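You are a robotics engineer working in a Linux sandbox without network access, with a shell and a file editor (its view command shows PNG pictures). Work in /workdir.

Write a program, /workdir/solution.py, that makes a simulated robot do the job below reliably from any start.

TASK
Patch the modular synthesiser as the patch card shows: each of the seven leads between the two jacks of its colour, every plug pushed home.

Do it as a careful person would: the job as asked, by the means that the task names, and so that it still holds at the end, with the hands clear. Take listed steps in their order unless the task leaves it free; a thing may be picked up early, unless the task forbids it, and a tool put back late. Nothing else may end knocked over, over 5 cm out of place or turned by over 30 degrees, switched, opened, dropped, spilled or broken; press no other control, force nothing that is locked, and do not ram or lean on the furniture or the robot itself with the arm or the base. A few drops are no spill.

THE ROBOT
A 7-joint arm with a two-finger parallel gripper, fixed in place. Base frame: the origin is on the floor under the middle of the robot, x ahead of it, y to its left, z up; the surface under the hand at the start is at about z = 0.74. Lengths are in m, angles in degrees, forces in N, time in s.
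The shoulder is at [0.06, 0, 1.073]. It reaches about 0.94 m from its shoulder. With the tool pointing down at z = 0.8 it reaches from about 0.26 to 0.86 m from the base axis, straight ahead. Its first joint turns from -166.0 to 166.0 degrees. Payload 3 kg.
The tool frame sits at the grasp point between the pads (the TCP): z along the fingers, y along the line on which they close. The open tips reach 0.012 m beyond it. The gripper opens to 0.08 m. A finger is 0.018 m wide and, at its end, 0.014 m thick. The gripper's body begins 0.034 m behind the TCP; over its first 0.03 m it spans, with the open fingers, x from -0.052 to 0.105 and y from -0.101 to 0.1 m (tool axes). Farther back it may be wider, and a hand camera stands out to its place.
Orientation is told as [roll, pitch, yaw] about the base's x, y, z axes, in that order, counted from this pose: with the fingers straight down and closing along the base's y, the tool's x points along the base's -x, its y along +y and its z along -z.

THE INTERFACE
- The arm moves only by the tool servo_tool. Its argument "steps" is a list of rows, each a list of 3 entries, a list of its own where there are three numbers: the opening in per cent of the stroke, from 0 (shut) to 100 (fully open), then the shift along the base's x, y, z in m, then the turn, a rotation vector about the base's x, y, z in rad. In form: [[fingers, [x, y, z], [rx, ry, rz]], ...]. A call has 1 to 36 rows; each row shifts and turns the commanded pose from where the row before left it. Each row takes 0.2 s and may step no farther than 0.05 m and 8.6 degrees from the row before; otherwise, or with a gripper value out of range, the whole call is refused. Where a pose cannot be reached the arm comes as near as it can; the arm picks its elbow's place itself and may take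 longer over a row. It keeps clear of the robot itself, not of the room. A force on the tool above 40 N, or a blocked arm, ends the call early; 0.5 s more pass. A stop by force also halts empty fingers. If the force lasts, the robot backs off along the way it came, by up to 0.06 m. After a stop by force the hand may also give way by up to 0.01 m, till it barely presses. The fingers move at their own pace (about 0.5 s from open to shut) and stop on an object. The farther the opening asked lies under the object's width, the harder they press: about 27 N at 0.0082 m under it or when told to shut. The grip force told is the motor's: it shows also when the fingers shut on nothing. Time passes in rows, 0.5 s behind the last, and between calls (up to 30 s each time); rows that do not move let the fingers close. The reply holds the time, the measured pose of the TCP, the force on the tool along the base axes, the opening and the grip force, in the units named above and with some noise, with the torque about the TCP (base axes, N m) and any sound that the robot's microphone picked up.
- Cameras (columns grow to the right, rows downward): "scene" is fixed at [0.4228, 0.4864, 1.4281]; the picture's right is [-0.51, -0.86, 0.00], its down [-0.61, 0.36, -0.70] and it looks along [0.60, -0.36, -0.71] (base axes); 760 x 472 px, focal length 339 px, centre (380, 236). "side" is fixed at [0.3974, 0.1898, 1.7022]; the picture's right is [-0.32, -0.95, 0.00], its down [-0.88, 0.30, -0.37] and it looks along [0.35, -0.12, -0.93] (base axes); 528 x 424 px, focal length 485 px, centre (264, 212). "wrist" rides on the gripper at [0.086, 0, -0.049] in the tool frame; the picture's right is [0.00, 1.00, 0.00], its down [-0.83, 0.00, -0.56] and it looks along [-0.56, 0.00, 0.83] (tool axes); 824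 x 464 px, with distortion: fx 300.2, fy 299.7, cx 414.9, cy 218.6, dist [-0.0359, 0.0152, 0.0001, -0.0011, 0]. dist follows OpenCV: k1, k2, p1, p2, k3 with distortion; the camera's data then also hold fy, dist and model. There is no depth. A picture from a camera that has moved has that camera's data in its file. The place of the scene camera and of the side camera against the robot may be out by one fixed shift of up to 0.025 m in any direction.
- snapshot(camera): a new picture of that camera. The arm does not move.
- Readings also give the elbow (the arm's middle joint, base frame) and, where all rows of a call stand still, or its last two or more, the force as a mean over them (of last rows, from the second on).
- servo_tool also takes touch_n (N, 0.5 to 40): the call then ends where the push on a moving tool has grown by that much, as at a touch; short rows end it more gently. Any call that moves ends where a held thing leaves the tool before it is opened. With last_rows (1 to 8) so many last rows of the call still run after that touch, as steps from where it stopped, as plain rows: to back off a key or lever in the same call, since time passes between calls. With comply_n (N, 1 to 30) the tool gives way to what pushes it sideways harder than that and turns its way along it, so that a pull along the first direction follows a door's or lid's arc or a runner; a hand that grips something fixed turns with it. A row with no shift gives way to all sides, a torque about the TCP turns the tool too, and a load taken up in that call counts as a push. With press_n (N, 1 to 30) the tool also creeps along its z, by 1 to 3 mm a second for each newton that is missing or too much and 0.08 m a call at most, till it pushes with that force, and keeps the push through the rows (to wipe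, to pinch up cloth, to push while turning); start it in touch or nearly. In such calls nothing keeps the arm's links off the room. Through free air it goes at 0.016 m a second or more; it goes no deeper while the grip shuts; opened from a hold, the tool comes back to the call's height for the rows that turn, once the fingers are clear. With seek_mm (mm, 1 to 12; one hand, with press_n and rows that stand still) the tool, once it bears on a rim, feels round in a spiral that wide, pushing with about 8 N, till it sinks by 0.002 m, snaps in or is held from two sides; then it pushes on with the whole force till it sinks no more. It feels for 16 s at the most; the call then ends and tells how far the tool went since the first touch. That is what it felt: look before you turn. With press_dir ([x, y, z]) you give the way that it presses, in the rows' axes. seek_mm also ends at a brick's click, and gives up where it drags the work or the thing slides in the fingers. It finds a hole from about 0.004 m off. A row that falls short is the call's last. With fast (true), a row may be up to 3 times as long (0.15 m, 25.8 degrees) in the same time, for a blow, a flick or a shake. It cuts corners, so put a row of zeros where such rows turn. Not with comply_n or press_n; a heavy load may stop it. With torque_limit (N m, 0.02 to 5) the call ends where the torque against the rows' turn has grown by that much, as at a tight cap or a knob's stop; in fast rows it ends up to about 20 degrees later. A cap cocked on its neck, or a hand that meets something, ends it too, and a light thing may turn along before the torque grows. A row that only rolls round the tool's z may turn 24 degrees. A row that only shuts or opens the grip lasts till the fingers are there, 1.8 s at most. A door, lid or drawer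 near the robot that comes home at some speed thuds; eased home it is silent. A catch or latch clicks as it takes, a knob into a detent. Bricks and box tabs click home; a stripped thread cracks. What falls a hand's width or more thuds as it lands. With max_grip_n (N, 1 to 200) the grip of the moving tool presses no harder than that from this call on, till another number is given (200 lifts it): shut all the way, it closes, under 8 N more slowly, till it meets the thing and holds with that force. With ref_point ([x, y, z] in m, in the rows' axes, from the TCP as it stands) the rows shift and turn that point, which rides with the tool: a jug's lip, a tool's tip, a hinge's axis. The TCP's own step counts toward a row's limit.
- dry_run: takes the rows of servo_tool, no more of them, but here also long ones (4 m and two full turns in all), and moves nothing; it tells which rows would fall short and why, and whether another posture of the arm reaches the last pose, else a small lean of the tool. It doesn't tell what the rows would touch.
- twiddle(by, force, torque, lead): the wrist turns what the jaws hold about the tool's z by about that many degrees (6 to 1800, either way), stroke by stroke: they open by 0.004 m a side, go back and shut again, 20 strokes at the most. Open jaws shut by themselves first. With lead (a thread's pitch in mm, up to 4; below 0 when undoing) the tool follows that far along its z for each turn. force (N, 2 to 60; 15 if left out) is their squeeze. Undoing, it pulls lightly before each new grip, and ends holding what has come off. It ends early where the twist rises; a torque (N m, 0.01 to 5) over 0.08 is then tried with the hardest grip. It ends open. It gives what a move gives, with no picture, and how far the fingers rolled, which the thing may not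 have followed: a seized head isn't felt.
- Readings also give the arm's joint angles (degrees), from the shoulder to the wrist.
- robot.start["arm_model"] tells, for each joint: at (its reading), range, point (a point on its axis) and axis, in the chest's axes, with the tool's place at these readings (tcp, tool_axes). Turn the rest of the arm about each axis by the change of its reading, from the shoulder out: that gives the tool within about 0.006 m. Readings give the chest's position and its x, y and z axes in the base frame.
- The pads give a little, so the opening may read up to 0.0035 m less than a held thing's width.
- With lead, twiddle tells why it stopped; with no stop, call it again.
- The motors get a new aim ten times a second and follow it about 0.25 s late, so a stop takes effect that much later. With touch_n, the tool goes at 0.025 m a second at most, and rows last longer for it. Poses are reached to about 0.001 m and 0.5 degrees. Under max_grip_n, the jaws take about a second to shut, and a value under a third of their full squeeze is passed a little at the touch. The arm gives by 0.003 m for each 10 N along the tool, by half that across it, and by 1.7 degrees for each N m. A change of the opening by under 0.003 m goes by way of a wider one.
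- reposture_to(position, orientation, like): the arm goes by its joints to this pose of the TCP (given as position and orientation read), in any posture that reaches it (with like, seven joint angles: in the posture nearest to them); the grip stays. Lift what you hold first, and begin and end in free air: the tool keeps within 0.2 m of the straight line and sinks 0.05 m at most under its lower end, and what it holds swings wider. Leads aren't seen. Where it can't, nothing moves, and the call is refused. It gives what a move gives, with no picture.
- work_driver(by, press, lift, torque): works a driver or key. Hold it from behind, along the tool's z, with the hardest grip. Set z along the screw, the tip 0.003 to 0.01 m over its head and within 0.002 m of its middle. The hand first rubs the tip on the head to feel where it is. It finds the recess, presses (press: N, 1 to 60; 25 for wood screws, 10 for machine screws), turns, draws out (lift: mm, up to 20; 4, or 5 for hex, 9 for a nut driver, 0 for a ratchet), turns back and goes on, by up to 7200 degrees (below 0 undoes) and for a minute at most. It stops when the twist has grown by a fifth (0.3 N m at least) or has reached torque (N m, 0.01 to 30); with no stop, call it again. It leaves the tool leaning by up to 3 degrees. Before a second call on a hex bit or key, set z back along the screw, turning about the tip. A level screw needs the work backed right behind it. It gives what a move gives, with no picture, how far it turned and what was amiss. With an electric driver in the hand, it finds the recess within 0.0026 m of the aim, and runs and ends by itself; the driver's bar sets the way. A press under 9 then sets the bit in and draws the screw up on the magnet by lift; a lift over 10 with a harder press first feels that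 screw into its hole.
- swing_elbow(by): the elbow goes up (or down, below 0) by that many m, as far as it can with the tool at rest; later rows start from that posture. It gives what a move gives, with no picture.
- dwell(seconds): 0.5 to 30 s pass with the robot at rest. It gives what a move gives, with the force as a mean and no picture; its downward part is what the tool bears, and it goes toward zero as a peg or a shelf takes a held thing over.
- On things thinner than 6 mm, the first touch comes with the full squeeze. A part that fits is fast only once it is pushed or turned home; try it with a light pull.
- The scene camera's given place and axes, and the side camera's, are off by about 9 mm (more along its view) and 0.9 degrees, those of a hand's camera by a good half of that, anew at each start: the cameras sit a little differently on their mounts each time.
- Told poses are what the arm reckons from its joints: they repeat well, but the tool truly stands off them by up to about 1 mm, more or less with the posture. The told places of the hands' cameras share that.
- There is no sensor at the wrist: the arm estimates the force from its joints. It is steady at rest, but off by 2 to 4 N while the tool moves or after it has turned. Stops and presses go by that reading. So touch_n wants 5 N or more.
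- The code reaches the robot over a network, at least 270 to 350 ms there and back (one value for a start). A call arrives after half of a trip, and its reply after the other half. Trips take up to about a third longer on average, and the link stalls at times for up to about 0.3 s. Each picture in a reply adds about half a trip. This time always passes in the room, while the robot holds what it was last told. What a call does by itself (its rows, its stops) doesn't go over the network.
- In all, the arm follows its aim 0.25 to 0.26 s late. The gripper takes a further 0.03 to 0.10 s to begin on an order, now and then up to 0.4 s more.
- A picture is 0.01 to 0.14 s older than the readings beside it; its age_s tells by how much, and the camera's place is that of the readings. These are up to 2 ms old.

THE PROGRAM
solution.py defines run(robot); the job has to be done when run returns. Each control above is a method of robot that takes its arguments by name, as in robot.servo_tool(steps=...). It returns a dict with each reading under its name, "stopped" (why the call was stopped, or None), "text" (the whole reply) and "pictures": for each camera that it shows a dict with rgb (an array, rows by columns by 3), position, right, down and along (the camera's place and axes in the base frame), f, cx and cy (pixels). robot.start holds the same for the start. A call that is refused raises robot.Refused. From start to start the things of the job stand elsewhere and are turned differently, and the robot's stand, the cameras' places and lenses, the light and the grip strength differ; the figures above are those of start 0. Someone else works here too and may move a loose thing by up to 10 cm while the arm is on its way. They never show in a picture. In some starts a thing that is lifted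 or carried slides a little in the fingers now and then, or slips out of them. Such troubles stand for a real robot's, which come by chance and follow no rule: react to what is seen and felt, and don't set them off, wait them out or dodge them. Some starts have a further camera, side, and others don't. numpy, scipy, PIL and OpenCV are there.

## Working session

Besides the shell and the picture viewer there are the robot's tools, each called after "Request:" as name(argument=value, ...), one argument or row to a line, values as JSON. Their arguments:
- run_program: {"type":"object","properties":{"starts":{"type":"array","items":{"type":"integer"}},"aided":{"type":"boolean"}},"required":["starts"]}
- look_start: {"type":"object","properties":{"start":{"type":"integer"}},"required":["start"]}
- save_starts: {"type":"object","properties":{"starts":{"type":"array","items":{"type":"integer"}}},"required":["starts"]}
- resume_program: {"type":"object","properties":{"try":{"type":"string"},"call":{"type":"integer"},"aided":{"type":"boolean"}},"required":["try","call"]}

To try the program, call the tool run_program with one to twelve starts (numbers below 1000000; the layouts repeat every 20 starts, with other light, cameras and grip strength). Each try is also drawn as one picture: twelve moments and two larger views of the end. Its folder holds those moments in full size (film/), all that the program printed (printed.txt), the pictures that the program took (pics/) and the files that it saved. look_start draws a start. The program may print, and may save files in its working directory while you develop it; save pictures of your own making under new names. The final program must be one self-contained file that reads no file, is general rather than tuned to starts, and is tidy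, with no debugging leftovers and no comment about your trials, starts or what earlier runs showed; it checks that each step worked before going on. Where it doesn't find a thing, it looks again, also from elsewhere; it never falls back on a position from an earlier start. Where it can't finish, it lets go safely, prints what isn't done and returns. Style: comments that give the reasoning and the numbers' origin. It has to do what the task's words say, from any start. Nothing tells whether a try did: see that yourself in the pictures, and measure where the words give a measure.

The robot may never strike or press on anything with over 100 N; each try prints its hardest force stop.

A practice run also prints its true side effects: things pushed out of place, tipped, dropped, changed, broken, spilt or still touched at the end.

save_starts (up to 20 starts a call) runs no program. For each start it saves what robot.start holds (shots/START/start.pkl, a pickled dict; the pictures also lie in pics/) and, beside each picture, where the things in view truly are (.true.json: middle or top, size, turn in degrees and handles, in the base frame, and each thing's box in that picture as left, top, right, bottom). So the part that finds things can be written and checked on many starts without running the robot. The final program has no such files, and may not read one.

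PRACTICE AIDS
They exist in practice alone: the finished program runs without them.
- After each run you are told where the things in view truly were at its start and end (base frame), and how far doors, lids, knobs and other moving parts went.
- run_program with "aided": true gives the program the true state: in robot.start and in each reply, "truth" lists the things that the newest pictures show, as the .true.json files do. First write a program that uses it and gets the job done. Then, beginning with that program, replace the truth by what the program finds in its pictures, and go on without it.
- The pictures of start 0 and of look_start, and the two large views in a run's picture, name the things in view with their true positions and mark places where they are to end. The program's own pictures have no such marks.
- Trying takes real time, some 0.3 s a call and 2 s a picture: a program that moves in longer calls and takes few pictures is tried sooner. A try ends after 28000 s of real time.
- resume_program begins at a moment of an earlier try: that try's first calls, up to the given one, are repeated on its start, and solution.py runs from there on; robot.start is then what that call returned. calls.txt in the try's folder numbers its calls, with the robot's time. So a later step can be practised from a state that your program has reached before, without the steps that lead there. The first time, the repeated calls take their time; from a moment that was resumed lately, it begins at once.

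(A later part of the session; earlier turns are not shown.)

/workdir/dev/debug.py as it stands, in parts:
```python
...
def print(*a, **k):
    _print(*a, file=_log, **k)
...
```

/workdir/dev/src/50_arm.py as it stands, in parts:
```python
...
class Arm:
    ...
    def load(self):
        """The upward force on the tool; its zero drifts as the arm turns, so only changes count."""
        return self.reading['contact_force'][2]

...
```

```bash
cd /workdir/dev; cat src/65_held.py src/67_seated.py; sed -n 1,330p src/70_job.py
```

```text
# ---------------------------------------------------------------- the plug in the fingers

def plug_outline():
    """Points on a plug's edges, in mm: behind the barrel's front, across, and towards the camera
    (twice: with the barrel's face turned from the camera, and to it).  Then comes each point's
    weight, and 1 where the edge runs across the plug."""
    sides = ([(behind, 4.9, 1.0) for behind in range(1, 6)] + [(behind, 1.7, 0.5) for behind in range(-12, 0, 2)]
             + [(behind, np.interp(behind, [26, 36], [3.8, 2.7]), 0.5) for behind in range(28, 36)])
    points = [(behind, across, 0, 0, weight, 0) for behind, across, weight in sides]
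    for near, across, _ in (4.7 * heading(angle) for angle in (25, 38, 52, 65)):        # the barrel's rim
        points += [(0, across, near, -near, 1.2, 1), (0, across, near, near, 0.5, 1)]
    points += [(0, 0.3, 4.7, 1.7, 2.5, 1), (0, 0.9, 4.7, 1.5, 2.5, 1),                  # the pin's root
               (-13.95, 0.3, 0, 0, 2.5, 1), (-13.65, 0.9, 0, 0, 2.5, 1),                # its tip
               (26, 4.1, 2, 2, 1, 1), (26, 4.5, 2, 2, 1, 1),                            # the barrel's shoulder
               (36.3, 2.2, 1, 1, 2, 1), (36.3, 2.5, 1, 1, 2, 1)]                        # the sleeve's end
    return np.array([np.multiply(point, [1, side, 1, 1, 1, 1]) for point in points for side in (-1, 1)])


OUTLINE = plug_outline()


class Held:
    """A plug between the pads: the middle of its barrel's front, along PLUG_AXIS and PLUG_BELOW
    from the TCP, and the angle by which it is tilted from the one towards the other."""

    def __init__(self, edge, below, tilt):
        self.edge, self.below, self.tilt = edge, below, tilt
        self.front = edge * PLUG_AXIS + below * PLUG_BELOW
        self.axis = np.cos(np.radians(tilt)) * PLUG_AXIS + np.sin(np.radians(tilt)) * PLUG_BELOW
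        self.tip = self.front + PIN_LENGTH * self.axis
        # Pushed from the side, it pivots about the middle of the line along which the pads touch it.
        barrel = self.front - np.linspace(0, BARREL_LENGTH, 53)[:, None] * self.axis
        off_pad = np.maximum(np.abs(barrel[:, 0]) - FINGER_WIDTH / 2, barrel[:, 2] - 12 * MM).clip(0)
        self.pivot = barrel[off_pad == off_pad.min()].mean(0)

    @property
    def stands_out(self):
        """Whether the barrel reaches the panel before the fingertips do."""
        return self.straightened(0).edge > 15.5 * MM

    def straightened(self, tilt):
        """The same plug after it has pivoted to this tilt."""
        front = self.pivot + norm(self.front - self.pivot) * Held(0, 0, tilt).axis
        return Held(front @ PLUG_AXIS, front @ PLUG_BELOW, tilt)


def find_barrel_end(view, tool, colour, grey, below):
    """How far along PLUG_AXIS the lead's colour gives way to the bare pin, or None."""
    pitch, half = 0.25 * MM, 12
    along = np.arange(6 * MM, 42 * MM, pitch)
    strip = [[step * PLUG_AXIS + below * PLUG_BELOW + (0, side * MM, 0) for side in (-1, -0.5, 0, 0.5, 1)]
             for step in along]
    hues = hue(view.sample(tool.world(strip)).mean(1)) - grey
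    way = np.array(HUES[colour])
    drop = np.convolve(hues @ way / (way @ way), np.repeat([-1 / half, 1 / half], half), 'valid')
    end = drop.argmax() + half
    # A cable that crosses the view may fake that change, but not with grey metal after it.
    return along[end] if drop.max() > 0.4 and norm(hues[end + 6:end + 24].mean(0)) < 0.45 else None


def fit_held(view, tool, edge, guess, behind, slope, depth_spread, tilt_spread, least_tilt=-90.0):
    """Fits the plug's outline to the picture's edges.

    The camera looks square onto the plug, so depth and tilt show only in its proportions.  What is
    known helps: a point this far behind the barrel's front is near where the guess has it, or has
    moved from there along this slope.
    """
    image = blur(np.sqrt(view.rgb), 0.6)
    edges = [np.sqrt(norm(cv2.Sobel(image, -1, *way)) / 8 + 0.02) for way in ((1, 0), (0, 1))]
    back, across, near, far, weight, kind = OUTLINE.T

    def front_depth(edge, deeper, tilt):
        return deeper + (guess.below + (edge * MM - guess.edge) * np.tan(np.radians(slope))
                         + behind * (np.sin(np.radians(tilt)) - np.sin(np.radians(guess.tilt)))) / MM

    def scored(values):
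        edge, deeper, tilt, side = values.T[..., None]
        cos, sin = np.cos(np.radians(tilt)), np.sin(np.radians(tilt))
        below = front_depth(edge, deeper, tilt)
        facing = (WRIST_CAMERA @ PLUG_AXIS / MM - edge) * cos + (WRIST_CAMERA @ PLUG_BELOW / MM - below) * sin > 0
        rise = np.where(facing, far, near)
        points = np.stack([edge - back * cos + rise * sin, below - back * sin - rise * cos, side + across], -1)
        points = tool.world(points @ np.array([PLUG_AXIS, PLUG_BELOW, (0, 1, 0)]) * MM)
        fit = sum(view.sample(points[:, kind == way], edges[way]) @ weight[kind == way] for way in (0, 1))
        doubt = ((deeper * MM / depth_spread) ** 2 + ((tilt - guess.tilt) / tilt_spread) ** 2
                 + (np.maximum(least_tilt - tilt, 0) / 2) ** 2)
        return fit / weight.sum() - 0.015 * doubt[:, 0]

    best = np.array([edge / MM, 0.0, guess.tilt, 0.0])
    for spans, counts in (((2, 0, 0, 1.5), (9, 1, 1, 13)), ((2, 0, 21, 0), (11, 1, 22, 1)),
                          ((0.4, 0.8, 4, 0.3), (5, 5, 9, 3)), ((0.15, 0.4, 1.5, 0.1), (3, 5, 7, 3))):
        steps = np.meshgrid(*[np.linspace(-span, span, count) for span, count in zip(spans, counts)])
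        trials = best + np.reshape(steps, (4, -1)).T
        best = trials[scored(trials).argmax()]
    return Held(best[0] * MM, front_depth(*best[:3]) * MM, best[2])


def is_draped(view, tool, grey):
    """Whether a lead hangs on the fingers: that near, its cable is 15 px thick, and things on the table 10 at most."""
    beyond = np.ones(view.rgb.shape[:2], np.uint8)
    blank_hull(beyond, view.project(tool.world(np.array([(9, -30, -30), (9, 30, -30), (0, -20, 20), (0, 20, 20)]) * MM)))
    number, covered = classify(blur(hue(view.rgb), 1.0) - grey)
    depths = (cv2.distanceTransform(((number == own) & (covered > 0.7)).astype(np.uint8), cv2.DIST_L2, 3)
              for own in range(len(COLOURS)))
    return any((depth[beyond == 0] > 5).sum() > 200 for depth in depths)


# ---------------------------------------------------------------- the plugs in the jacks

def standing_gap(views, foot, colour, grey):
    """How far the barrel of a plug of this colour stands above a jack, or None if none stands there.

    Where the barrel should be, its colour speaks for it and the bare panel against it.
    Other colours hide the place, and tell nothing.
    """
    spots = Grid((-3 * MM, 3 * MM), (-3 * MM, 32 * MM), 0.5 * MM).points()[::-1] + 0.9 * BARREL_RADIUS * UP
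    heights, ways = spots[:, 0, 1], np.array(list(HUES.values()))
    own = bare = 0.0
    for view in views:
        upright = Frame.facing(foot, bearing(foot - view.camera.origin), 90)
        along = (hue(view.sample(upright.world(spots))) - grey) @ (ways.T / norm(ways))
        coloured = along.max(-1) > 0.35
        own += (coloured & (along.argmax(-1) == COLOURS.index(colour))).mean(1)
        bare += (~coloured).mean(1)
    barrel = heights > 12 * MM
    if own[barrel].mean() < max(0.4, 2 * bare[barrel].mean()):
        return None
    return heights[np.cumsum(own - bare).argmin()]


# ---------------------------------------------------------------- the job

TRAVEL_Z = TABLE_Z + 0.24       # the hand clears the plugged leads' arches
HANG_Z = TABLE_Z + 0.50         # a hanging lead clears the synthesiser
# The cable arches away from the camera's side of a held plug; its far pin then hangs this far
# below the TCP and this far to that side.
HANG_LENGTH, HANG_OFFSET = 0.345, 0.05

# Camera places in the panel's frame (mm), with the hand's yaw from the panel's and its lean.
CARD_STATIONS = [(0, -300, 330, 0, -27), (-60, -220, 300, -10, -30), (60, -220, 300, 10, -30)]
CLOSE_STATIONS = [(-100, -120, 170, -45, 5), (0, -120, 170, 0, 10), (100, -120, 170, 45, 5), (0, -170, 100, 0, -20)]
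TABLE_STATIONS = [(260, -80, 310, -30, 10), (200, -230, 330, -20, 20), (0, -250, 300, 0, 30),
                  (-200, -230, 330, 20, 20), (-260, -80, 310, 30, 10)]
CHECK_STATIONS = [(-130, -230, 170, -10, -10), (0, -230, 170, 0, -10), (130, -230, 170, 10, -10)]
HOME_STATION = (0, -250, 280, 0, 20)

# Where the pin is tried, in mm aside of and beyond the jack's reckoned place.  The mouth guides it in
# from about 1.5 mm off.  The pads centre the plug from the sides, so the doubt is greatest straight ahead.
POKES = [(0, 0), (0, -2.2), (0, 2.2), (1.9, -1.1), (-1.9, -1.1), (1.9, 1.1), (-1.9, 1.1), (0, -4.4), (0, 4.4),
         (0, -6.6), (0, 6.6)]

ROUNDS, STEPS = 2, 12           # a lead needs two steps when all goes well
FETCHES = 5                     # goes at a second plug, before the first is pulled out again


class Job:
    def __init__(self, robot):
        self.arm = Arm(robot)
        self.start_pictures = robot.start['pictures']
        self.panel = self.table = self.grey = self.patch = None
        self.seated = {}                        # jack: the colour that is in it
        self.failed_grips = []
        self.lanes_tried = []
        self.proud = set()                      # jacks whose plugs would not go home
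        self.carried = None                     # the colour in the fingers, and the grip it was taken with
        self.held = None
        self.trouble, self.doubt = None, False  # the last mishap, and whether it may have changed the patch
        self.crossed = {}                       # the leads that touched the last one taken, and where they lay
        self.fetches = dict.fromkeys(COLOURS, 0)                  # how often the hand has gone for its second plug

    # ------------------------------------------------------------ looking

    def station(self, u, v, height, yaw, lean):
        pose = Pose.placing(WRIST_CAMERA, self.panel.world(np.array([u, v, height]) * MM), self.panel.yaw + yaw, lean)
        return within_reach(pose)

    def look_from(self, station):
        self.arm.move(self.station(*station))
        return self.arm.look()

    def map_table(self):
        self.table.renew(self.arm.look(), self.arm.tool, self.seated)

    def panel_guesses(self):
        """The likeliest places of the synthesiser: in the first pictures, then in a look around from high up."""
        spotted = [spot_panel(View(picture)) for picture in self.start_pictures.values()]
        yield from sorted(spotted, key=lambda found: -found[0])
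        for azimuth in (0, -40, 40):
            self.arm.settle(Pose(raised(0.5 * heading(azimuth), TABLE_Z + 0.4), azimuth, 0))
            yield spot_panel(self.arm.look())

    def find_synthesiser(self):
        """Places the panel to a fraction of a millimetre, and the camera on its mount with it."""
        for score, self.panel in self.panel_guesses():
            if score < 0.5 or not self.arm.reaches(self.station(*CARD_STATIONS[0])):
                continue
            overview = self.look_from(CARD_STATIONS[0])
            score, self.panel = spot_panel(overview)
            print('overview', score)  #D
            if score < 0.5:
                continue
            views = [self.look_from(station) for station in CLOSE_STATIONS]
            self.panel, mount, counts = calibrate(views + [overview], self.panel)
            print('panel', self.panel.origin, self.panel.yaw, counts)  #D
            if min(counts) > len(LANDMARKS) / 3:
                self.arm.mount = mount
                self.grey = measure_grey([view.mounted(mount) for view in views], self.panel)
                return
        raise Mishap('the synthesiser was not found')

    def find_card(self):
        for station in CARD_STATIONS:
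            view = self.look_from(station)
            score, card = spot_card(view, self.panel)
            self.patch = read_card(view, card, self.grey)
            print('card', score, self.patch)  #D
            if self.patch:
                return card
        raise Mishap('the patch card could not be read')

    def tour_table(self, stations):
        self.go_home()
        for station in stations:
            self.arm.move(self.station(*station))
            self.map_table()

    def survey(self):
        self.arm.opening = APPROACH_OPENING
        self.find_synthesiser()
        self.table = Table(self.panel, self.find_card(), self.grey)
        self.tour_table(TABLE_STATIONS)
        self.table.find_edges()
        print('table', self.table.top.origin, self.table.top.yaw, self.table.half_size)  #D

    def look_from_home(self):
        """Maps the table in front of the synthesiser, once no lead hangs on the hand."""
        arm = self.arm
        for _ in range(3):
            self.go_home()
            view = arm.look()
            if not is_draped(view, arm.tool, self.grey):
                break
            print('MISHAP draped')  #D
            # It rests on the ledge above a pad, and slides off when that finger is uppermost.
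            low = Pose(raised(arm.pose.position, TABLE_Z + 0.12), self.panel.yaw, 0)
            arm.opening = STROKE
            arm.move(low, *[Pose(low.position, low.yaw, 0, roll) for roll in (60, -60)], low)
            arm.opening = APPROACH_OPENING
        else:
            raise Mishap('a lead hangs on the hand')
        self.table.renew(view, arm.tool, self.seated)

    def go_home(self):
        """Up and in front of the synthesiser."""
        arm, home = self.arm, self.station(*HOME_STATION)
        pose = arm.pose
        if pose.position[2] < TRAVEL_Z:
            arm.move(pose.at_height(TRAVEL_Z) if pose.lean > -40 else
                     Pose(raised((pose.position + home.position) / 2, TRAVEL_Z), pose.yaw, -35))
        arm.settle(home)

    # ------------------------------------------------------------ taking hold

    def best_grip(self, colour, planned=None, loyalty=0.0):
        def cost(grip):
            return (grip.cost + sum(2.0 for failed in self.failed_grips if grip.is_like(failed, 20 * MM))
                    - (loyalty if planned and grip.is_like(planned, 12 * MM) else 0.0))

        grips = possible_grips(self.table, colour, self.seated)
        if min(map(cost, grips), default=np.inf) > 7:
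            grips += cable_grips(self.table, colour, self.seated)
        for grip in sorted(grips, key=cost)[:12]:
            if self.arm.reaches(*self.way_to(grip), grip.pose):
                return grip
            self.failed_grips += [grip] * 3
        return None

    def way_to(self, grip):
        """To the hover over a grip: by way of a height at which the hand can turn above everything."""
        pose = self.arm.pose
        if norm(pose.position - grip.hover.position) < 0.02 and norm(pose.angles - grip.hover.angles) < 25:
            return [grip.hover]
        way = [pose.at_height(max(pose.position[2], TABLE_Z + 0.19)), grip.hover.at_height(TABLE_Z + 0.19)]
        return [within_reach(above) for above in way] + [grip.hover]

    def close_in(self, colour):
        """Hovers over the best grip and returns it as seen from there, or None if there is none.

        A close look places a lead better, and shows whether it has been moved meanwhile.
        """
        grip = self.best_grip(colour)
        for looks in range(1, 6):
            if grip is None:
                return None
            print('grip', colour, 'ready' if grip.ready else 'barrel' if grip.shape is PLUG else 'cable', (self.panel.local(grip.piece.origin) / MM).round(), (grip.pose.angles - (self.panel.yaw, 0, 0)).round(), round(grip.cost, 1))  #D
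            self.arm.move(*self.way_to(grip))
            self.map_table()
            planned, grip = grip, self.best_grip(colour, grip, loyalty=looks)
            if grip and grip.is_like(planned, 12 * MM):
                return grip
            if grip and looks > 1 and norm(grip.piece.origin - planned.piece.origin) < 4 * MM:
                self.arm.move(*self.way_to(grip))
                return grip
            if looks > 1 or grip is None or norm(grip.piece.origin - planned.piece.origin) > 20 * MM:
                self.failed_grips.append(planned)       # what is not on the table shows elsewhere from each side
        raise Mishap('no steady grip')

    def take(self, colour, grip):
        arm = self.arm
        self.failed_grips.append(grip)
        arm.opening = grip.opening
        arm.move(grip.above, grip.pose.shifted(14 * MM * UP), step=0.02)
        arm.feel(14, *[grip.pose.shifted(short * MM * UP) for short in (4, 3, 2, 1, 0)], step=4.5 * MM)
        leeway = 4.5 * MM if grip.shape is PLUG and not grip.ready else 2.5 * MM
        if arm.tool.origin[2] > grip.pose.position[2] + leeway:
            raise Mishap('the fingers came down on something')
        arm.fingers(0.0)
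        self.carried = colour, grip
        # The barrel's front lay on the table; the cable may have held its tail up by 15 degrees or so.
        front = arm.tool.local(raised(grip.pose.position - GRIP_BEHIND_FRONT * heading(grip.pose.yaw), LYING_Z))
        self.held = Held(front @ PLUG_AXIS, front @ PLUG_BELOW, grip.pose.lean - PLUG_LEAN + 6)
        arm.move(arm.pose.shifted(0.02 * UP), step=0.01)
        if not (arm.holds_barrel if grip.ready else 1 * MM < arm.width < 10.5 * MM):
            raise Mishap('the fingers did not get the lead alone')
        if grip.ready and not (self.measure_held(colour, 15, just_taken=True) and self.held.stands_out):
            raise Mishap('no plug stands out between the pads')
        self.failed_grips.pop()
        self.crossed = {other: self.table.lead(other) for other in self.table.crossing(colour)
                        if other not in self.seated.values()}
        print('crossing', set(self.crossed))  #D
        for moved in [colour, *self.crossed]:
            self.table.forget(moved)

    def measure_held(self, colour, tilt_spread, just_taken=False):
        """Renews what is known of the plug between the pads, and tells whether it was seen."""
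        if not self.arm.holds_barrel:
            raise Mishap('no barrel sits between the pads')
        view, tool, held = self.arm.look(), self.arm.tool, self.held
        edge = find_barrel_end(view, tool, colour, self.grey, held.below)
        if edge is None:
            print('held', colour, 'unseen')  #D
            return False
        if just_taken:                          # its front is still level with where it lay; its tail can't be lower
            level = self.arm.pose.lean - PLUG_LEAN
            self.held = fit_held(view, tool, edge, held, 0.0, level, 0.5 * MM, tilt_spread, level - 2)
        else:                                   # it may have slid along its axis, or pivoted between the pads
            self.held = fit_held(view, tool, edge, held, norm(held.front - held.pivot), held.tilt, 0.1 * MM, tilt_spread)
        print('held', colour, round(self.held.edge / MM, 1), round(self.held.below / MM, 1), round(self.held.tilt, 1), 'from', round(held.edge / MM, 1), round(held.below / MM, 1), round(held.tilt, 1))  #D
        return True

    # ------------------------------------------------------------ moving a lead

    def crowding(self, start, end, width, cover=None):
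        """Area (square mm) of all leads, or of this cover, in a lane on the table."""
        lane = Frame.facing(start, bearing(end - start))
        spots = lane.world(Grid((-width / 2, width / 2), (0, norm(end - start)), 2 * MM).points())
        return 4 * self.table.sample(self.table.covered * self.table.on_top if cover is None else cover, spots).sum()

    def awkwardness(self, colour, plug):
        """The cost of taking a plug from where it is to be laid, given that it may miss that place a little."""
        return (min(hindrance(Grip.on_plug(plug), self.table, colour, self.seated), 20)
                + self.crowding(plug.world([0, -0.04, 0]), plug.world([0, 0.04, 0]), 0.09) / 150
                + 100 * max(0, self.table.overhang(plug.origin) + 0.06))

    def landing(self, colour, jack):
        """Where the free plug of a lead in this jack is best laid: far enough out for the leaning
        hand to clear the case, and near enough for the cable to stay slack."""
        anchor = raised(self.panel.world(jack_point(jack)), LYING_Z)
        plugs = [(abs(angle) / 25 + abs(distance - 0.22) * 40,
                  Frame.facing(anchor - distance * heading(self.panel.yaw + angle), self.panel.yaw + angle))
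                 for angle in range(-42, 43, 7) for distance in (0.18, 0.2, 0.22, 0.235)]
        return min(plugs, key=lambda entry: entry[0] + self.awkwardness(colour, entry[1]))[1]

    def lane(self, jack):
        """Where the free plug is landed before its mate goes into this jack.

        The cable's arch then drags it in, to between 0.1 and 0.19 m from the jack and a little to the left.
        """
        anchor = raised(self.panel.world(jack_point(jack)), LYING_Z)

        def place(angle, distance):
            return anchor - distance * heading(self.panel.yaw + angle)

        def cost(angle):
            return (abs(angle + 7) / 25 + 1.5 * self.lanes_tried.count((jack, angle))
                    + self.crowding(place(angle - 8, 0.09), place(angle - 8, 0.19), 0.1) / 200
                    + self.crowding(place(angle, 0.19), place(angle, 0.27), 0.05) / 600
                    + 100 * max(0, self.table.overhang(place(angle, 0.22)) + 0.06))

        angle = min(range(-35, 36, 14), key=cost)
        self.lanes_tried.append((jack, angle))
        return Frame.facing(place(angle, 0.22), self.panel.yaw + angle)

    def hang(self, over):
        """Lifts the held lead till it hangs free, and takes it over a pose."""
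        pose = self.arm.pose
        inward = np.clip(norm(pose.position[:2]), 0.42, 0.62) / norm(pose.position[:2])
        self.arm.move(Pose(raised(pose.position * (2 + inward) / 3, TABLE_Z + 0.15), *pose.angles),
                      Pose(raised(pose.position * inward, HANG_Z), pose.yaw, 10.0))
        self.arm.settle(over.at_height(HANG_Z))

    def release_pose(self, grip, plug):
        """Where the hand lets go, for the plug to drop the last few mm onto that place."""
        if grip.ready:
            return Grip.on_plug(plug, np.clip(PLUG_LEAN + self.held.tilt, 20, PLUG_LEAN)).pose.shifted(4 * MM * UP)
        poses = [Pose.placing(np.array([0, 0, 10 * MM]), plug.origin, plug.yaw + 180 * grip.reversed, lean)
                 .at_height(touch_height(lean) + 3 * MM + 0.4 * MM * abs(lean - grip.pose.lean))
                 for lean in (-15, 0, 15, 30) if abs(lean - grip.pose.lean) <= 30]
        return min(poses, key=lambda pose: 30 * strain(pose) + abs(pose.lean - grip.pose.lean) / 3)

    def put_down(self, pose):
        self.arm.move(pose.shifted(15 * MM * UP), step=0.02)
        self.arm.feel(10, pose, step=4 * MM)
        self.arm.fingers(APPROACH_OPENING)
        self.carried = None
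        self.arm.move(self.arm.pose.backed(0.05))

    def lay_out(self, colour, grip):
        """Trails the held lead across the free table in front of the synthesiser and lets go."""
        def cost(plug):
            tail, release = plug.world([0, 0.27, 0]), self.release_pose(grip, plug)
            return (self.awkwardness(colour, plug) + self.crowding(plug.origin, tail, 0.07) / 400
                    + sum(self.crowding(plug.origin, tail, 0.1, cover) for cover in half_done) / 50
                    + 100 * max(0, self.table.overhang(tail) + 0.07) + 100 * max(0, self.panel.local(tail)[1] + 0.14)
                    + 100 * max(0, 0.36 - norm(tail[:2])) + 3 * strain(release))

        half_done = [self.table.cover(other) for other in self.missing() if self.plugged(other)]
        plug = min((Frame.facing(self.table.frame.world([side * u, v, 0]), self.panel.yaw + side * angle)
                    for side in (-1, 1) for u in (0.06, 0.12, 0.18, 0.27) for v in np.arange(-0.30, -0.16, 0.033)
                    for angle in (75, 90, 105, 120)), key=cost)
        print('lay', (self.panel.local(plug.origin) / MM).round(), round(plug.yaw - self.panel.yaw), round(cost(plug), 1))  #D
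        release = self.release_pose(grip, plug)
        way = [Pose(raised(plug.world([0, 0.27, 0]), TABLE_Z + HANG_LENGTH + 0.02), release.yaw, 0)]
        if grip.shape is CABLE:                 # short ends, stood on the table, would spring up over the fingers
            way.append(way[0].at_height(TABLE_Z + 0.2))
        self.hang(way[0])
        self.arm.move(*way, release.shifted(0.04 * UP), step=0.03)
        self.put_down(release)

    def draw_out(self, colour, grip, jack):
        """Lays the held end of a lead that is in this jack on the table, well away from the case.

        The cable has mostly looped round its neighbours and would pull at them, so the way
        leads over the jack, high enough to lift the cable clear.
        """
        arm, plug = self.arm, self.landing(colour, jack)
        anchor = self.panel.world(jack_point(jack))
        if grip.shape is PLUG:
            release, length = self.release_pose(grip, plug), 1.0
        else:                                   # how much cable lies beyond the pinch isn't known
            way = plug.origin - grip.piece.origin
            release, length = grip.pose.shifted(way * min(1.0, 0.06 / norm(way)) + 4 * MM * UP), 0.6
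        print('draw', (self.panel.local(plug.origin) / MM).round(), (release.angles - (self.panel.yaw, 0, 0)).round())  #D

        def above(share, height):
            place = anchor + share * (release.position - anchor)
            return Pose(raised(place, PANEL_Z + height * length), release.yaw, max(release.lean, 0) * share)
```

```bash
cd /workdir/dev; sed -n 330,700p src/70_job.py; cat debug.py
```

```text
        if self.over_panel():                   # straight up, with the hand turned aside for the wrist to unfold
            swung = self.panel.yaw + 50
            arm.move(arm.pose.shifted(0.04 * UP),
                     Pose(raised((arm.pose.position + anchor) / 2, PANEL_Z + 0.2), swung, -10), step=0.03)
            top = Pose(above(0.1, 0.295).position, swung - 10, 0)
        else:                                   # from 0.09 m up, the hand's body turns above the seated plugs
            arm.move(arm.pose.at_height(TABLE_Z + 0.09), above(0.5, 0.2), step=0.03)
            top = above(0.35, 0.295)
        if arm.feel(7, top, step=5 * MM):       # a seated plug comes out at 8 N
            print('taut', arm.pose.position[2] - PANEL_Z)  #D
        share = (arm.pose.position[2] - PANEL_Z) / length / 0.295
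        arm.move(above(0.75, 0.23 * share), above(1.0, 0.12), step=0.02)
        self.put_down(release)

    def set_down(self):
        """Lays the lead in the fingers where it is easy to take again."""
        colour, grip = self.carried
        if self.plugged(colour):
            self.draw_out(colour, grip, self.plugged(colour))
        else:
            self.lay_out(colour, grip)

    def rider(self, jack):
        """A lead that was wound into the one in this jack and has come along with it, or None."""
        foot = self.panel.world(jack_point(jack) - (0, 0.08, 0))
        for other, before in self.crossed.items():
            now = self.table.lead(other)
            if ((norm(self.table.points[now][:, :2] - foot[:2]) < 0.09).any()
                    and (cv2.dilate(before.astype(np.uint8), np.ones((31, 31)))[now]).mean() < 0.5):
                return other
        return None

    def pull_off(self, rider, jack):
        """Draws a lead off the one in this jack.  Both are 0.35 m long, so 0.55 m from the jack they have parted."""
        arm, grip = self.arm, self.find_grip(rider)
        if grip is None:
            del self.crossed[rider]
            return
        self.take(rider, grip)
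        u, pose = jack_point(jack)[0], arm.pose
        aside = -1 if u > 0 else 1
        arm.move(pose.at_height(TABLE_Z + 0.09),
                 Pose(self.panel.world([u + aside * 0.05, -0.28, 0.12]), pose.yaw, 10),
                 Pose(self.panel.world([u + aside * 0.27, -0.28, HANG_Z - PANEL_Z]), self.panel.yaw, 10), step=0.02)
        arm.move(self.station(*HOME_STATION).at_height(HANG_Z))
        self.map_table()
        self.table.forget(rider)
        self.lay_out(rider, grip)

    # ------------------------------------------------------------ plugging

    def over_panel(self):
        """Whether the hand is at work on the panel: only there does it lean back."""
        return self.arm.pose.lean < -20

    def plug_yaw(self, jack):
        row, column = jack
        return self.panel.yaw + (12 if (row, column + 1) in self.seated else 22)

    def over(self, point, height, yaw):
        """The pose that has the held pin's tip over a point of the panel, as upright as the hand's lean allows."""
        lean = np.clip(self.held.tilt - PLUG_LEAN, -PLUG_LEAN - 1, -25)
        return Pose.placing(self.held.tip, self.panel.world(point + height * UP), yaw, lean)

    def carry_first(self, colour, jack):
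        """Lands the hanging plug well in front of the jack and draws the cable out straight from there."""
        arm, plug = self.arm, self.lane(jack)
        print('lane', (self.panel.local(plug.origin) / MM).round(), round(plug.yaw - self.panel.yaw))  #D
        swung = self.panel.yaw + 55             # the wrist folds over more easily with the hand turned aside
        start = plug.world([0, -0.035, 0]) - HANG_OFFSET * heading(swung)
        end = self.over(jack_point(jack), 40 * MM, swung - 15)

        def on_the_way(share, height, lean):
            return Pose(raised(start + share * (end.position - start), TABLE_Z + height), swung, lean)

        self.hang(on_the_way(0, 0, 15))
        arm.move(on_the_way(0, HANG_LENGTH, 12), on_the_way(0.17, 0.295, 5), on_the_way(0.45, 0.235, -15),
                 on_the_way(0.75, 0.17, -36), step=0.03)
        self.come_down(jack, end, self.over(jack_point(jack), 28 * MM, self.plug_yaw(jack)))

    def carry_second(self, first, jack):
        """Takes the free plug to its jack from behind, so that the slack comes to lie beyond the knobs."""
        arm = self.arm
        anchor, target = jack_point(first), jack_point(jack)
        u = (anchor[0] + target[0]) / 2
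        swung = self.panel.yaw + 50
        arm.move(arm.pose.shifted(0.06 * UP), Pose(self.panel.world([anchor[0], -0.17, 0.15]), swung, 5),
                 self.over(np.array([u, -0.07, 0]), 0.17, swung), step=0.03)
        self.come_down(jack, self.over(np.array([u, 0.075, 0]), 0.145, swung),
                       self.over(np.array([u, 0.085, 0]), 0.085, swung),
                       self.over(target, 0.07, swung - 10), self.over(target, 0.04, self.plug_yaw(jack)))

    def come_down(self, jack, *way):
        """Follows the way to above the jack, beginning with the hand turned aside.

        The hand leans far enough only with the wrist folded over.  It folds as the hand
        turns back, provided that the elbow is up and has not followed the hand aside.
        """
        arm, joints = self.arm, self.arm.reading['joint angles']
        if joints[4] < 60 or abs(joints[2]) > 70:
            if not arm.reposture(arm.pose, [bearing(arm.pose.position - SHOULDER), 5, 0, 148, 85, 25, -120]):
                arm.raise_elbow()
            print('fold', np.round(joints), np.round(arm.reading['joint angles']))  #D
        arm.move(*way, step=0.03)
        if not arm.reaches(self.over(jack_point(jack), -20 * MM, self.plug_yaw(jack))):
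            raise Mishap('the hand cannot lean far enough over the jack')

    def insert(self, colour, jack):
        """Feels for the jack with the pin, and pushes the plug home."""
        arm, yaw, point = self.arm, self.plug_yaw(jack), jack_point(jack)
        self.measure_held(colour, 3)
        arm.snapped = False
        for aside, ahead in POKES:
            if not self.held.stands_out:
                raise Mishap('the plug has slid between the pads')
            offset = Frame.facing((0, 0, 0), yaw).world([aside * MM, ahead * MM, 0])
            mouth = self.over(point, 0.0, yaw).shifted(offset)
            axis = mouth.frame.axes @ self.held.axis
            arm.move(mouth.shifted(-10 * MM * axis), step=0.015)
            arm.move(mouth.shifted(-4 * MM * axis), step=0.003)
            unloaded = arm.load
            arm.feel(11, mouth.shifted(7.5 * MM * axis[2] ** 4 * axis))
            depth = mouth.position[2] - arm.tool.origin[2]
            print('poke', aside, ahead, round(depth / MM, 1), round(arm.load - unloaded), round(np.degrees(np.arccos(min(1, -axis[2])))))  #D
            if depth > 2.5 * MM and self.push_home(colour, jack, offset / 2, unloaded):
                break
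            arm.move(arm.pose.at_height(mouth.position[2] + 12 * MM), step=0.005)
            self.measure_held(colour, 4)
        else:
            raise Mishap('the plug did not go into its jack')
        self.seated[jack] = colour
        self.leave_plug()

    def leave_plug(self):
        """Opens the fingers just enough to pass between the neighbours, and backs out."""
        arm = self.arm
        arm.fingers(14 * MM)
        self.carried = None
        arm.move(arm.pose.backed(0.03), arm.pose.backed(0.05).shifted(0.04 * UP), step=0.015)
        arm.opening = APPROACH_OPENING

    def push_home(self, colour, jack, offset, unloaded):
        """Pushes a plug whose pin has entered the jack, and tells whether it snapped in.

        That takes 9 N, but it jams when 4 degrees askew.  With its pin in the jack it pivots easily
        between the pads, so it stands upright when they are straight above the jack.
        """
        arm, mouth = self.arm, self.panel.world(jack_point(jack))
        entered = arm.pose
        upright = Pose.placing(self.held.pivot, mouth + offset, *entered.angles).at_height(entered.position[2])
        if norm(upright.position - entered.position) > 2.5 * MM:
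            arm.ease(unloaded + 3)
            arm.feel(15, upright)
        self.held = self.held.straightened(entered.lean + PLUG_LEAN)
        for sway in (0, 2, -2, 4, -4):
            if arm.snapped or arm.tool.origin[2] < PANEL_Z + 15.5 * MM:     # fingertips on the panel
                break
            arm.press(13, upright.shifted(sway * MM * heading(entered.yaw)))
            print('push', sway, 'snap' * arm.snapped or '-', round(arm.tool.world(self.held.front)[2] / MM - 790, 1), round(arm.load - unloaded), round((arm.tool.origin - upright.position) @ heading(entered.yaw) / MM, 1))  #D
        arm.ease(unloaded)
        if not arm.snapped and self.measure_held(colour, 3):
            gap = arm.tool.world(self.held.front)[2] - PANEL_Z
            if gap < 6 * MM:                    # it is so far in that it stands by itself, and upright
                arm.fingers(14 * MM)
                self.grip_standing(jack, gap)
                arm.press(13, arm.pose)
                print('push', 'regrip', 'snap' * arm.snapped or '-', round(gap / MM, 1))  #D
                arm.ease(unloaded)
        return arm.snapped

    def grip_standing(self, jack, gap):
        """Shuts the fingers on a plug that stands in a jack, this far short of home."""
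        self.held = Held(GRIP_BEHIND_FRONT, 8 * MM, 0.0)
        self.arm.move(self.over(jack_point(jack), gap - PIN_LENGTH, self.arm.pose.yaw), step=0.01)
        self.arm.fingers(0.0)
        if not self.arm.holds_barrel:
            raise Mishap('the fingers did not get the standing plug')

    def approach_standing(self, jack):
        """Brings the open fingers to just before a plug that stands in a jack."""
        self.go_home()
        self.held = Held(GRIP_BEHIND_FRONT, 8 * MM, 0.0)
        point, yaw = jack_point(jack), self.plug_yaw(jack)
        self.arm.move(self.over(point - (0, 0.06, 0), 0.13, self.panel.yaw + 55))
        self.come_down(jack, self.over(point, 0.02, yaw + 15).backed(0.07), self.over(point, -5 * MM, yaw).backed(0.03))

    def unplug(self, colour, jack):
        self.approach_standing(jack)
        self.grip_standing(jack, 0.0)
        self.arm.move(self.arm.pose.shifted(0.03 * UP), step=0.003)
        self.arm.popped = False
        self.measure_held(colour, 5)
        del self.seated[jack]
        self.carried = colour, Grip.on_plug(self.panel)
        self.table.forget(colour)

    def push_standing(self, jack, gap):
        self.approach_standing(jack)
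        self.grip_standing(jack, gap)
        unloaded = self.arm.load
        self.arm.press(13, self.arm.pose)
        self.arm.ease(unloaded)
        self.leave_plug()

    def inspect(self):
        """Looks at every jack of the patch, notes what is in it, and pushes home what stands proud."""
        self.arm.popped = False
        for pushes_left in (2, 1, 0):
            self.go_home()
            views = [self.look_from(station) for station in CHECK_STATIONS]
            gaps = {(jack, colour): standing_gap(views, self.panel.world(jack_point(jack)), colour, self.grey)
                    for colour, jacks in self.patch.items() for jack in jacks}
            print('check', *['-' if gap is None else round(gap / MM, 1) for gap in gaps.values()])  #D
            # Seated plugs read up to 1.5 mm.  One that wasn't heard to snap in gets a push all the same.
            loose = {jack: gap for (jack, _), gap in gaps.items()
                     if gap is not None and (gap > 2.5 * MM or jack not in self.seated)}
            self.seated = {jack: colour for (jack, colour), gap in gaps.items() if gap is not None}
            self.proud = set(loose)
            if not (loose and pushes_left):
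                return
            for jack, gap in loose.items():
                self.push_standing(jack, max(gap, 0.0))

    # ------------------------------------------------------------ the whole

    def plugged(self, colour):
        """The jack of a half-patched lead, or None."""
        return next((jack for jack in self.patch[colour] if jack in self.seated), None)

    def missing(self):
        """The leads that are not yet in both their jacks, in the order of their back jacks from the left."""
        colours = [colour for colour, jacks in self.patch.items() if not all(jack in self.seated for jack in jacks)]
        return sorted(colours, key=lambda colour: self.patch[colour][0][1])

    def find_grip(self, colour):
        """Looks at the lead afresh, and all over the table if no grip shows there."""
        seen = self.table.points[self.table.cover(colour) > 0.5]
        if len(seen) and not self.plugged(colour):
            middle = np.median(seen, axis=0)
            if norm(self.panel.local(middle)[:2] - (0, -0.22)) > 0.16:
                self.tour_table([min(TABLE_STATIONS, key=lambda at: norm((self.station(*at).position - middle)[:2]))])
        grip = self.close_in(colour)
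        if grip is None:
            print('look', colour)  #D
            self.tour_table(TABLE_STATIONS)
            grip = self.close_in(colour)
        return grip

    def start_lead(self, colour, first):
        grip = self.find_grip(colour)
        if grip is None:
            raise Mishap('the lead is not in sight, or not within reach')
        self.take(colour, grip)
        if not grip.ready:
            self.lay_out(colour, grip)
        else:
            self.carry_first(colour, first)
            self.insert(colour, first)

    def finish_lead(self, colour, first, second):
        self.fetches[colour] += 1
        rider = self.rider(first)
        if rider:
            print('rider', rider)  #D
            self.pull_off(rider, first)
            return
        grip = self.find_grip(colour)
        if grip is None:
            self.fetches[colour] = FETCHES
            return
        self.take(colour, grip)
        if not grip.ready:
            self.draw_out(colour, grip, first)
        else:
            self.carry_second(first, second)
            self.insert(colour, second)

    def advance(self, colour):
        """Does the next thing that the lead needs."""
        first, second = sorted(self.patch[colour], key=lambda jack: ROW_V[jack[0]])
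        self.look_from_home()
        if not self.plugged(colour):
            self.fetches[colour] = 0
            self.start_lead(colour, first)
        elif first in self.seated and self.fetches[colour] < FETCHES:
            self.finish_lead(colour, first, second)
        else:                                   # the free end is out of the hand's reach: begin again
            self.unplug(colour, self.plugged(colour))
            self.fetches[colour] = 0
            self.carry_first(colour, first)
            self.insert(colour, first)

    def recover(self):
        """After a mishap: lays down whatever is in the fingers, and frees the arm."""
        arm = self.arm
        for _ in range(3):
            try:
                if self.carried and arm.width > 1 * MM and arm.pose.position[2] > TABLE_Z + 0.045:
                    self.set_down()
                elif self.over_panel():
                    self.leave_plug()
                else:
                    arm.fingers(APPROACH_OPENING)
                self.carried = None
                self.go_home()
                return
            except Mishap as mishap:
                print('MISHAP in recover', mishap)  #D
                arm.unwind(TRAVEL_Z)
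        arm.fingers(APPROACH_OPENING)
        self.carried = None

    def attempt(self, step, *arguments):
        """Runs a step and tells whether it went as planned."""
        try:
            step(*arguments)
            return True
        except Mishap as mishap:
            print('MISHAP', *arguments, mishap)  #D
            self.trouble, self.doubt = str(mishap), self.over_panel()
            self.recover()
            return False

    def run(self):
        self.survey()
        for _ in range(ROUNDS):
            steps_left = dict.fromkeys(self.patch, STEPS)
            while any(steps_left[colour] for colour in self.missing()):
                colour = next(colour for colour in self.missing() if steps_left[colour])
                print('=====', colour, len(self.seated))  #D
                steps_left[colour] -= 1
                self.doubt = False
                self.attempt(self.advance, colour)
                if self.arm.popped or self.doubt:
                    print('MISHAP pop' * self.arm.popped)  #D
                    self.attempt(self.inspect)
            if self.attempt(self.inspect) and not self.missing():
                break
        self.attempt(self.go_home)
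        print('seated', len(self.seated), self.proud)  #D


def run(robot):
    Job(robot).run()


# ---- development wrapper
import pickle as _pickle, time as _time, traceback as _tb
np.set_printoptions(precision=4, suppress=True, linewidth=200)
_KNOWN = ('t','position','orientation','contact_force','ft_torque','width','gripper_force','joint angles','elbow','chest position','chest axes','stops so far','mean force','truth')
_log = open('log.txt', 'w', buffering=1)
_print = print
def print(*a, **k):
    _print(*a, file=_log, **k)
class _Logged:
    def __init__(s, robot):
        s._r = robot; s.start = robot.start; s.Refused = robot.Refused; s.n = 0; s.calls = 0; s.last = robot.start; s.t0 = _time.time(); s.truth = None
    def __getattr__(s, name):
        f = getattr(s._r, name)
        def call(**k):
            t = _time.time()
            try: r = f(**k)
            except s.Refused as e:
                print('   REFUSED', name, str(e)[:300]); raise
            s.calls += 1
            if name == 'snapshot':
                cam = k['camera']; s.truth = r.get('truth')
                _pickle.dump(dict(pic=r['pictures'][cam], r={a: b for a, b in s.last.items() if a != 'pictures'}, truth=s.truth), open('s%03d_%s.pkl' % (s.calls, cam), 'wb'))
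                print('   #%d snap %s' % (s.calls, cam), _true(s.truth))
            elif 'position' in r and name != 'dry_run':
                s.last = r
                extra = [l[:150] for l in r['text'].split('\n') if l.split(':')[0] not in _KNOWN and not l.startswith('joints allow')]
                print('   #%d %s[%s] t=%.1f w=%.0f p=%s o=%s f=%s g=%.4f q=%s e=%s %s %s' % (s.calls, name[:5], len(k.get('steps', [])), r['t'], _time.time() - s.t0, r['position'], r['orientation'], r.get('mean force', r['contact_force']), r['width'], [round(q) for q in r['joint angles']], [round(q, 2) for q in r['elbow']], {a: b for a, b in k.items() if a != 'steps'} or '', extra or ''))
            else:
                print('   #%d %s %s' % (s.calls, name, r['text'][:300].replace('\n', ' | ')))
            return r
        return call
_NOW = {}
def _true(truth):
    if not truth or 'colour' not in _NOW: return ''
    P = _NOW['job'].panel
    return ' '.join('%s t%d' % ((P.local(t['centre']) * 1000).round().astype(int).tolist(), t['tilt']) for t in truth if _NOW['colour'] in t['name'] and 'plug' in t['name'])
_patch_lead = Job.advance
def _pl(self, colour):
    _NOW.update(job=self, colour=colour)
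    _pickle.dump(dict(panel=(self.panel.origin, self.panel.axes), card=(self.table.card.origin, self.table.card.axes), mount=self.arm.mount, grey=self.grey, top=(self.table.top.origin, self.table.top.axes, self.table.half_size)), open('state.pkl', 'wb'))
    return _patch_lead(self, colour)
Job.advance = _pl
_inner = run
def run(robot):
    global _ROBOT
    _ROBOT = _Logged(robot)
    try:
        _inner(_ROBOT)
    except Exception:
        print(_tb.format_exc()); _print(_tb.format_exc()[-600:])
    _print(''.join(l for l in open('log.txt') if l.startswith(('MISHAP','seated')))[:500], end='')
    _print('END wall %.0f calls %d' % (_time.time() - _ROBOT.t0, _ROBOT.calls))
```

```bash
cd /workdir; ls; ls shots | head -30; python3 - <<'E'
import json,glob
f=sorted(glob.glob('shots/0/**/*.true.json',recursive=True))
print(f)
d=json.load(open(f[0]))
for t in (d if isinstance(d,list) else d.get('things',d)):
    print(json.dumps(t)[:260])
E
cat dev/stat.py; cat dev/ev.sh
```

```text
dev
pics
runs
shots
solution.py
start0
0
1
10
11
12
13
14
15
16
17
18
19
2
3
4
5
6
7
8
9
['shots/0/pics/000_scene.true.json', 'shots/0/pics/000_side.true.json', 'shots/0/pics/000_wrist.true.json']
{"name": "red modular lead", "centre": [0.846, 0.308, 0.743], "corners": [[0.819, 0.374, 0.742], [0.839, 0.222, 0.745], [0.88, 0.229, 0.745], [0.851, 0.377, 0.742]], "top_z": 0.745, "box": [320, 276, 380, 323]}
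{"name": "red patch plug", "centre": [0.843, 0.2, 0.745], "size": [0.01, 0.01, 0.05], "yaw": 166.0, "tilt": 90, "foot_top_z": [0.74, 0.75], "box": [379, 276, 395, 288]}
{"name": "red patch plug", "centre": [0.884, 0.207, 0.745], "size": [0.01, 0.01, 0.05], "yaw": 171.0, "tilt": 90, "foot_top_z": [0.74, 0.75], "box": [368, 267, 383, 278]}
{"name": "blue modular lead", "centre": [0.76, 0.362, 0.743], "corners": [[0.733, 0.28, 0.745], [0.774, 0.277, 0.745], [0.781, 0.427, 0.742], [0.742, 0.425, 0.742]], "top_z": 0.745, "box": [311, 316, 383, 363]}
{"name": "blue patch plug", "centre": [0.731, 0.257, 0.745], "size": [0.01, 0.01, 0.05], "yaw": 5.0, "tilt": 90, "foot_top_z": [0.74, 0.75], "box": [382, 322, 402, 333]}
{"name": "blue patch plug", "centre": [0.772, 0.254, 0.745], "size": [0.01, 0.01, 0.05], "yaw": 155.0, "tilt": 90, "foot_top_z": [0.74, 0.75], "box": [374, 308, 393, 318]}
{"name": "pink modular lead", "centre": [0.652, 0.361, 0.743], "corners": [[0.615, 0.284, 0.745], [0.656, 0.275, 0.745], [0.68, 0.424, 0.742], [0.641, 0.426, 0.742]], "top_z": 0.745, "box": [333, 358, 412, 407]}
{"name": "pink patch plug", "centre": [0.61, 0.261, 0.745], "size": [0.01, 0.01, 0.05], "yaw": -1.0, "tilt": 90, "foot_top_z": [0.74, 0.75], "box": [412, 369, 435, 379]}
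{"name": "pink patch plug", "centre": [0.651, 0.253, 0.745], "size": [0.01, 0.01, 0.05], "yaw": 148.0, "tilt": 90, "foot_top_z": [0.74, 0.75], "box": [403, 350, 426, 360]}
{"name": "yellow modular lead", "centre": [0.504, 0.237, 0.743], "corners": [[0.456, 0.165, 0.745], [0.495, 0.151, 0.745], [0.539, 0.298, 0.742], [0.507, 0.307, 0.742]], "top_z": 0.745, "box": [428, 393, 514, 439]}
{"name": "yellow patch plug", "centre": [0.448, 0.144, 0.745], "size": [0.01, 0.01, 0.05], "yaw": -10.0, "tilt": 90, "foot_top_z": [0.74, 0.75], "box": [513, 410, 539, 419]}
{"name": "yellow patch plug", "centre": [0.487, 0.129, 0.745], "size": [0.01, 0.01, 0.05], "yaw": 45.0, "tilt": 90, "foot_top_z": [0.74, 0.75], "box": [503, 388, 528, 396]}
{"name": "green modular lead", "centre": [0.798, -0.346, 0.743], "corners": [[0.773, -0.264, 0.745], [0.782, -0.412, 0.742], [0.813, -0.416, 0.742], [0.815, -0.262, 0.745]], "top_z": 0.745, "box": [525, 204, 567, 230]}
{"name": "green patch plug", "centre": [0.772, -0.241, 0.745], "size": [0.01, 0.01, 0.05], "yaw": 170.0, "tilt": 90, "foot_top_z": [0.74, 0.75], "box": [525, 229, 537, 237]}
{"name": "green patch plug", "centre": [0.814, -0.239, 0.745], "size": [0.01, 0.01, 0.05], "yaw": 28.0, "tilt": 90, "foot_top_z": [0.74, 0.75], "box": [513, 220, 525, 228]}
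{"name": "orange modular lead", "centre": [0.695, -0.343, 0.743], "corners": [[0.675, -0.41, 0.742], [0.707, -0.411, 0.742], [0.726, -0.262, 0.745], [0.684, -0.257, 0.745]], "top_z": 0.745, "box": [551, 224, 599, 250]}
import sys,re,glob,numpy as np
FR=dict(red=0,orange=1,yellow=2,green=3,blue=4,purple=6,pink=9)
for d in sorted(glob.glob(f'/workdir/runs/{sys.argv[1]}_start*')):
    L=open(d+'/log.txt').read().split('\n'); out=[]; col=None; pend=None; truth=''
    for l in L:
        if l.startswith('====='):
            c=l.split()[1]
            if c!=col: out.append('\n  '+c[:3]+':')
            col=c
        elif 'snap wrist' in l: truth=l
        elif l.startswith('lane'): pend='L%s>'%l.split()[-1]
        elif l.startswith('draw'): pend='D>'
        elif l.startswith('lay'): out.append('lay')
        elif l.startswith('taut'): out.append('T'+l[4:].replace(' ','')[:9])
        elif l.startswith('poke'): out.append('.' if int(l.split()[-1])<6 else '(%s)'%l.split()[-1])
        elif l.startswith('push'): out.append(('R' if 'regrip' in l else '')+('S' if 'snap' in l else 'j'))
        elif l.startswith('MISHAP'): out.append('!'+''.join(w[0] for w in l.split()[2:7])); pend=None
        elif l.startswith('grip') and pend:
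            u=(FR[col]-5.5)*28; ps=[tuple(map(int,m)) for m in re.findall(r'\[(-?\d+), (-?\d+), (-?\d+)\] t(\d+)',truth)]
            ps=[p for p in ps if not (abs(p[0]-u)<4 and abs(p[1]+43)<4)]
            if not ps: g=re.findall(r'-?\d+',l); ps=[(int(g[0]),int(g[1]),0,-1)]
            p=ps[0]; out.append('%s(%d,%d t%d %s)'%(pend,p[0]-u,-43-p[1],p[3],l.split()[2][0]+re.findall(r'-?\d+',l.split(']')[1])[1])); pend=None
    print(d.split('/')[-1],' '.join(out).replace('. ','.'))
#!/bin/bash
# ev.sh run [from-pattern] : events, with truth of the snapshot before 'grip' lines
awk '/snap wrist/{t=$0; sub(/ snap wrist/,"",t); sub(/^ +/,"",t); gsub(/, /," ",t)} /^(=====|grip|lay|lane|draw|taut|poke|push|MISHAP|seated|Trace|  File|[A-Za-z]*Error|check|look|rider|crossing|FAULT)/{ s=$0; gsub(/\. /," ",s); gsub(/\.\]/,"]",s); gsub(/ +/," ",s); if ($1=="grip"||$1=="MISHAP"||$1=="poke") {if (t!=last) s=s " | " t; last=t}; print s}' /workdir/runs/$1/log.txt | sed -n "/${2:-=====}/,\$p"
```

```bash
cd /workdir; python3 - <<'E'
import json,glob
for f in sorted(glob.glob('shots/0/**/*.true.json',recursive=True)):
    d=json.load(open(f))
    for t in d:
        if 'plug' not in t['name'] and 'lead' not in t['name']: print(f[-20:],json.dumps(t)[:300])
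E
ls runs | tail -30; tail -5 runs/022_start3/printed.txt
```

```text
017_start19
018_start10
018_start19
019_start10
019_start19
020_start0
020_start1
020_start19
020_start2
020_start3
020_start4
020_start5
020_start6
020_start8
020_start9
021_start11
021_start13
021_start15
021_start18
021_start3
021_start6
022_start11
022_start14
022_start2
022_start3
022_start4
022_start6
023_start11
024_start11
025_start11
MISHAP green the fingers did not get the lead alone
MISHAP green the fingers came down on something
MISHAP orange the fingers did not get the lead alone
seated 4 set()
END wall 741 calls 273Traceback (most recent call last):
  File "<stdin>", line 5, in <module>
TypeError: string indices must be integers, not 'str'
```

```bash
cd /workdir; python3 - <<'E'
import json,glob
for f in sorted(glob.glob('shots/0/**/*.true.json',recursive=True)):
    d=json.load(open(f))
    print(f, type(d), list(d.keys()) if isinstance(d,dict) else '')
    for t in (d['things'] if isinstance(d,dict) else d):
        if 'plug' not in t['name'] and 'lead' not in t['name']: print('   ',json.dumps(t)[:300])
E
```

```text
shots/0/pics/000_scene.true.json <class 'dict'> ['time_s', 'things']
shots/0/pics/000_side.true.json <class 'dict'> ['time_s', 'things']
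shots/0/pics/000_wrist.true.json <class 'dict'> ['time_s', 'things']
```

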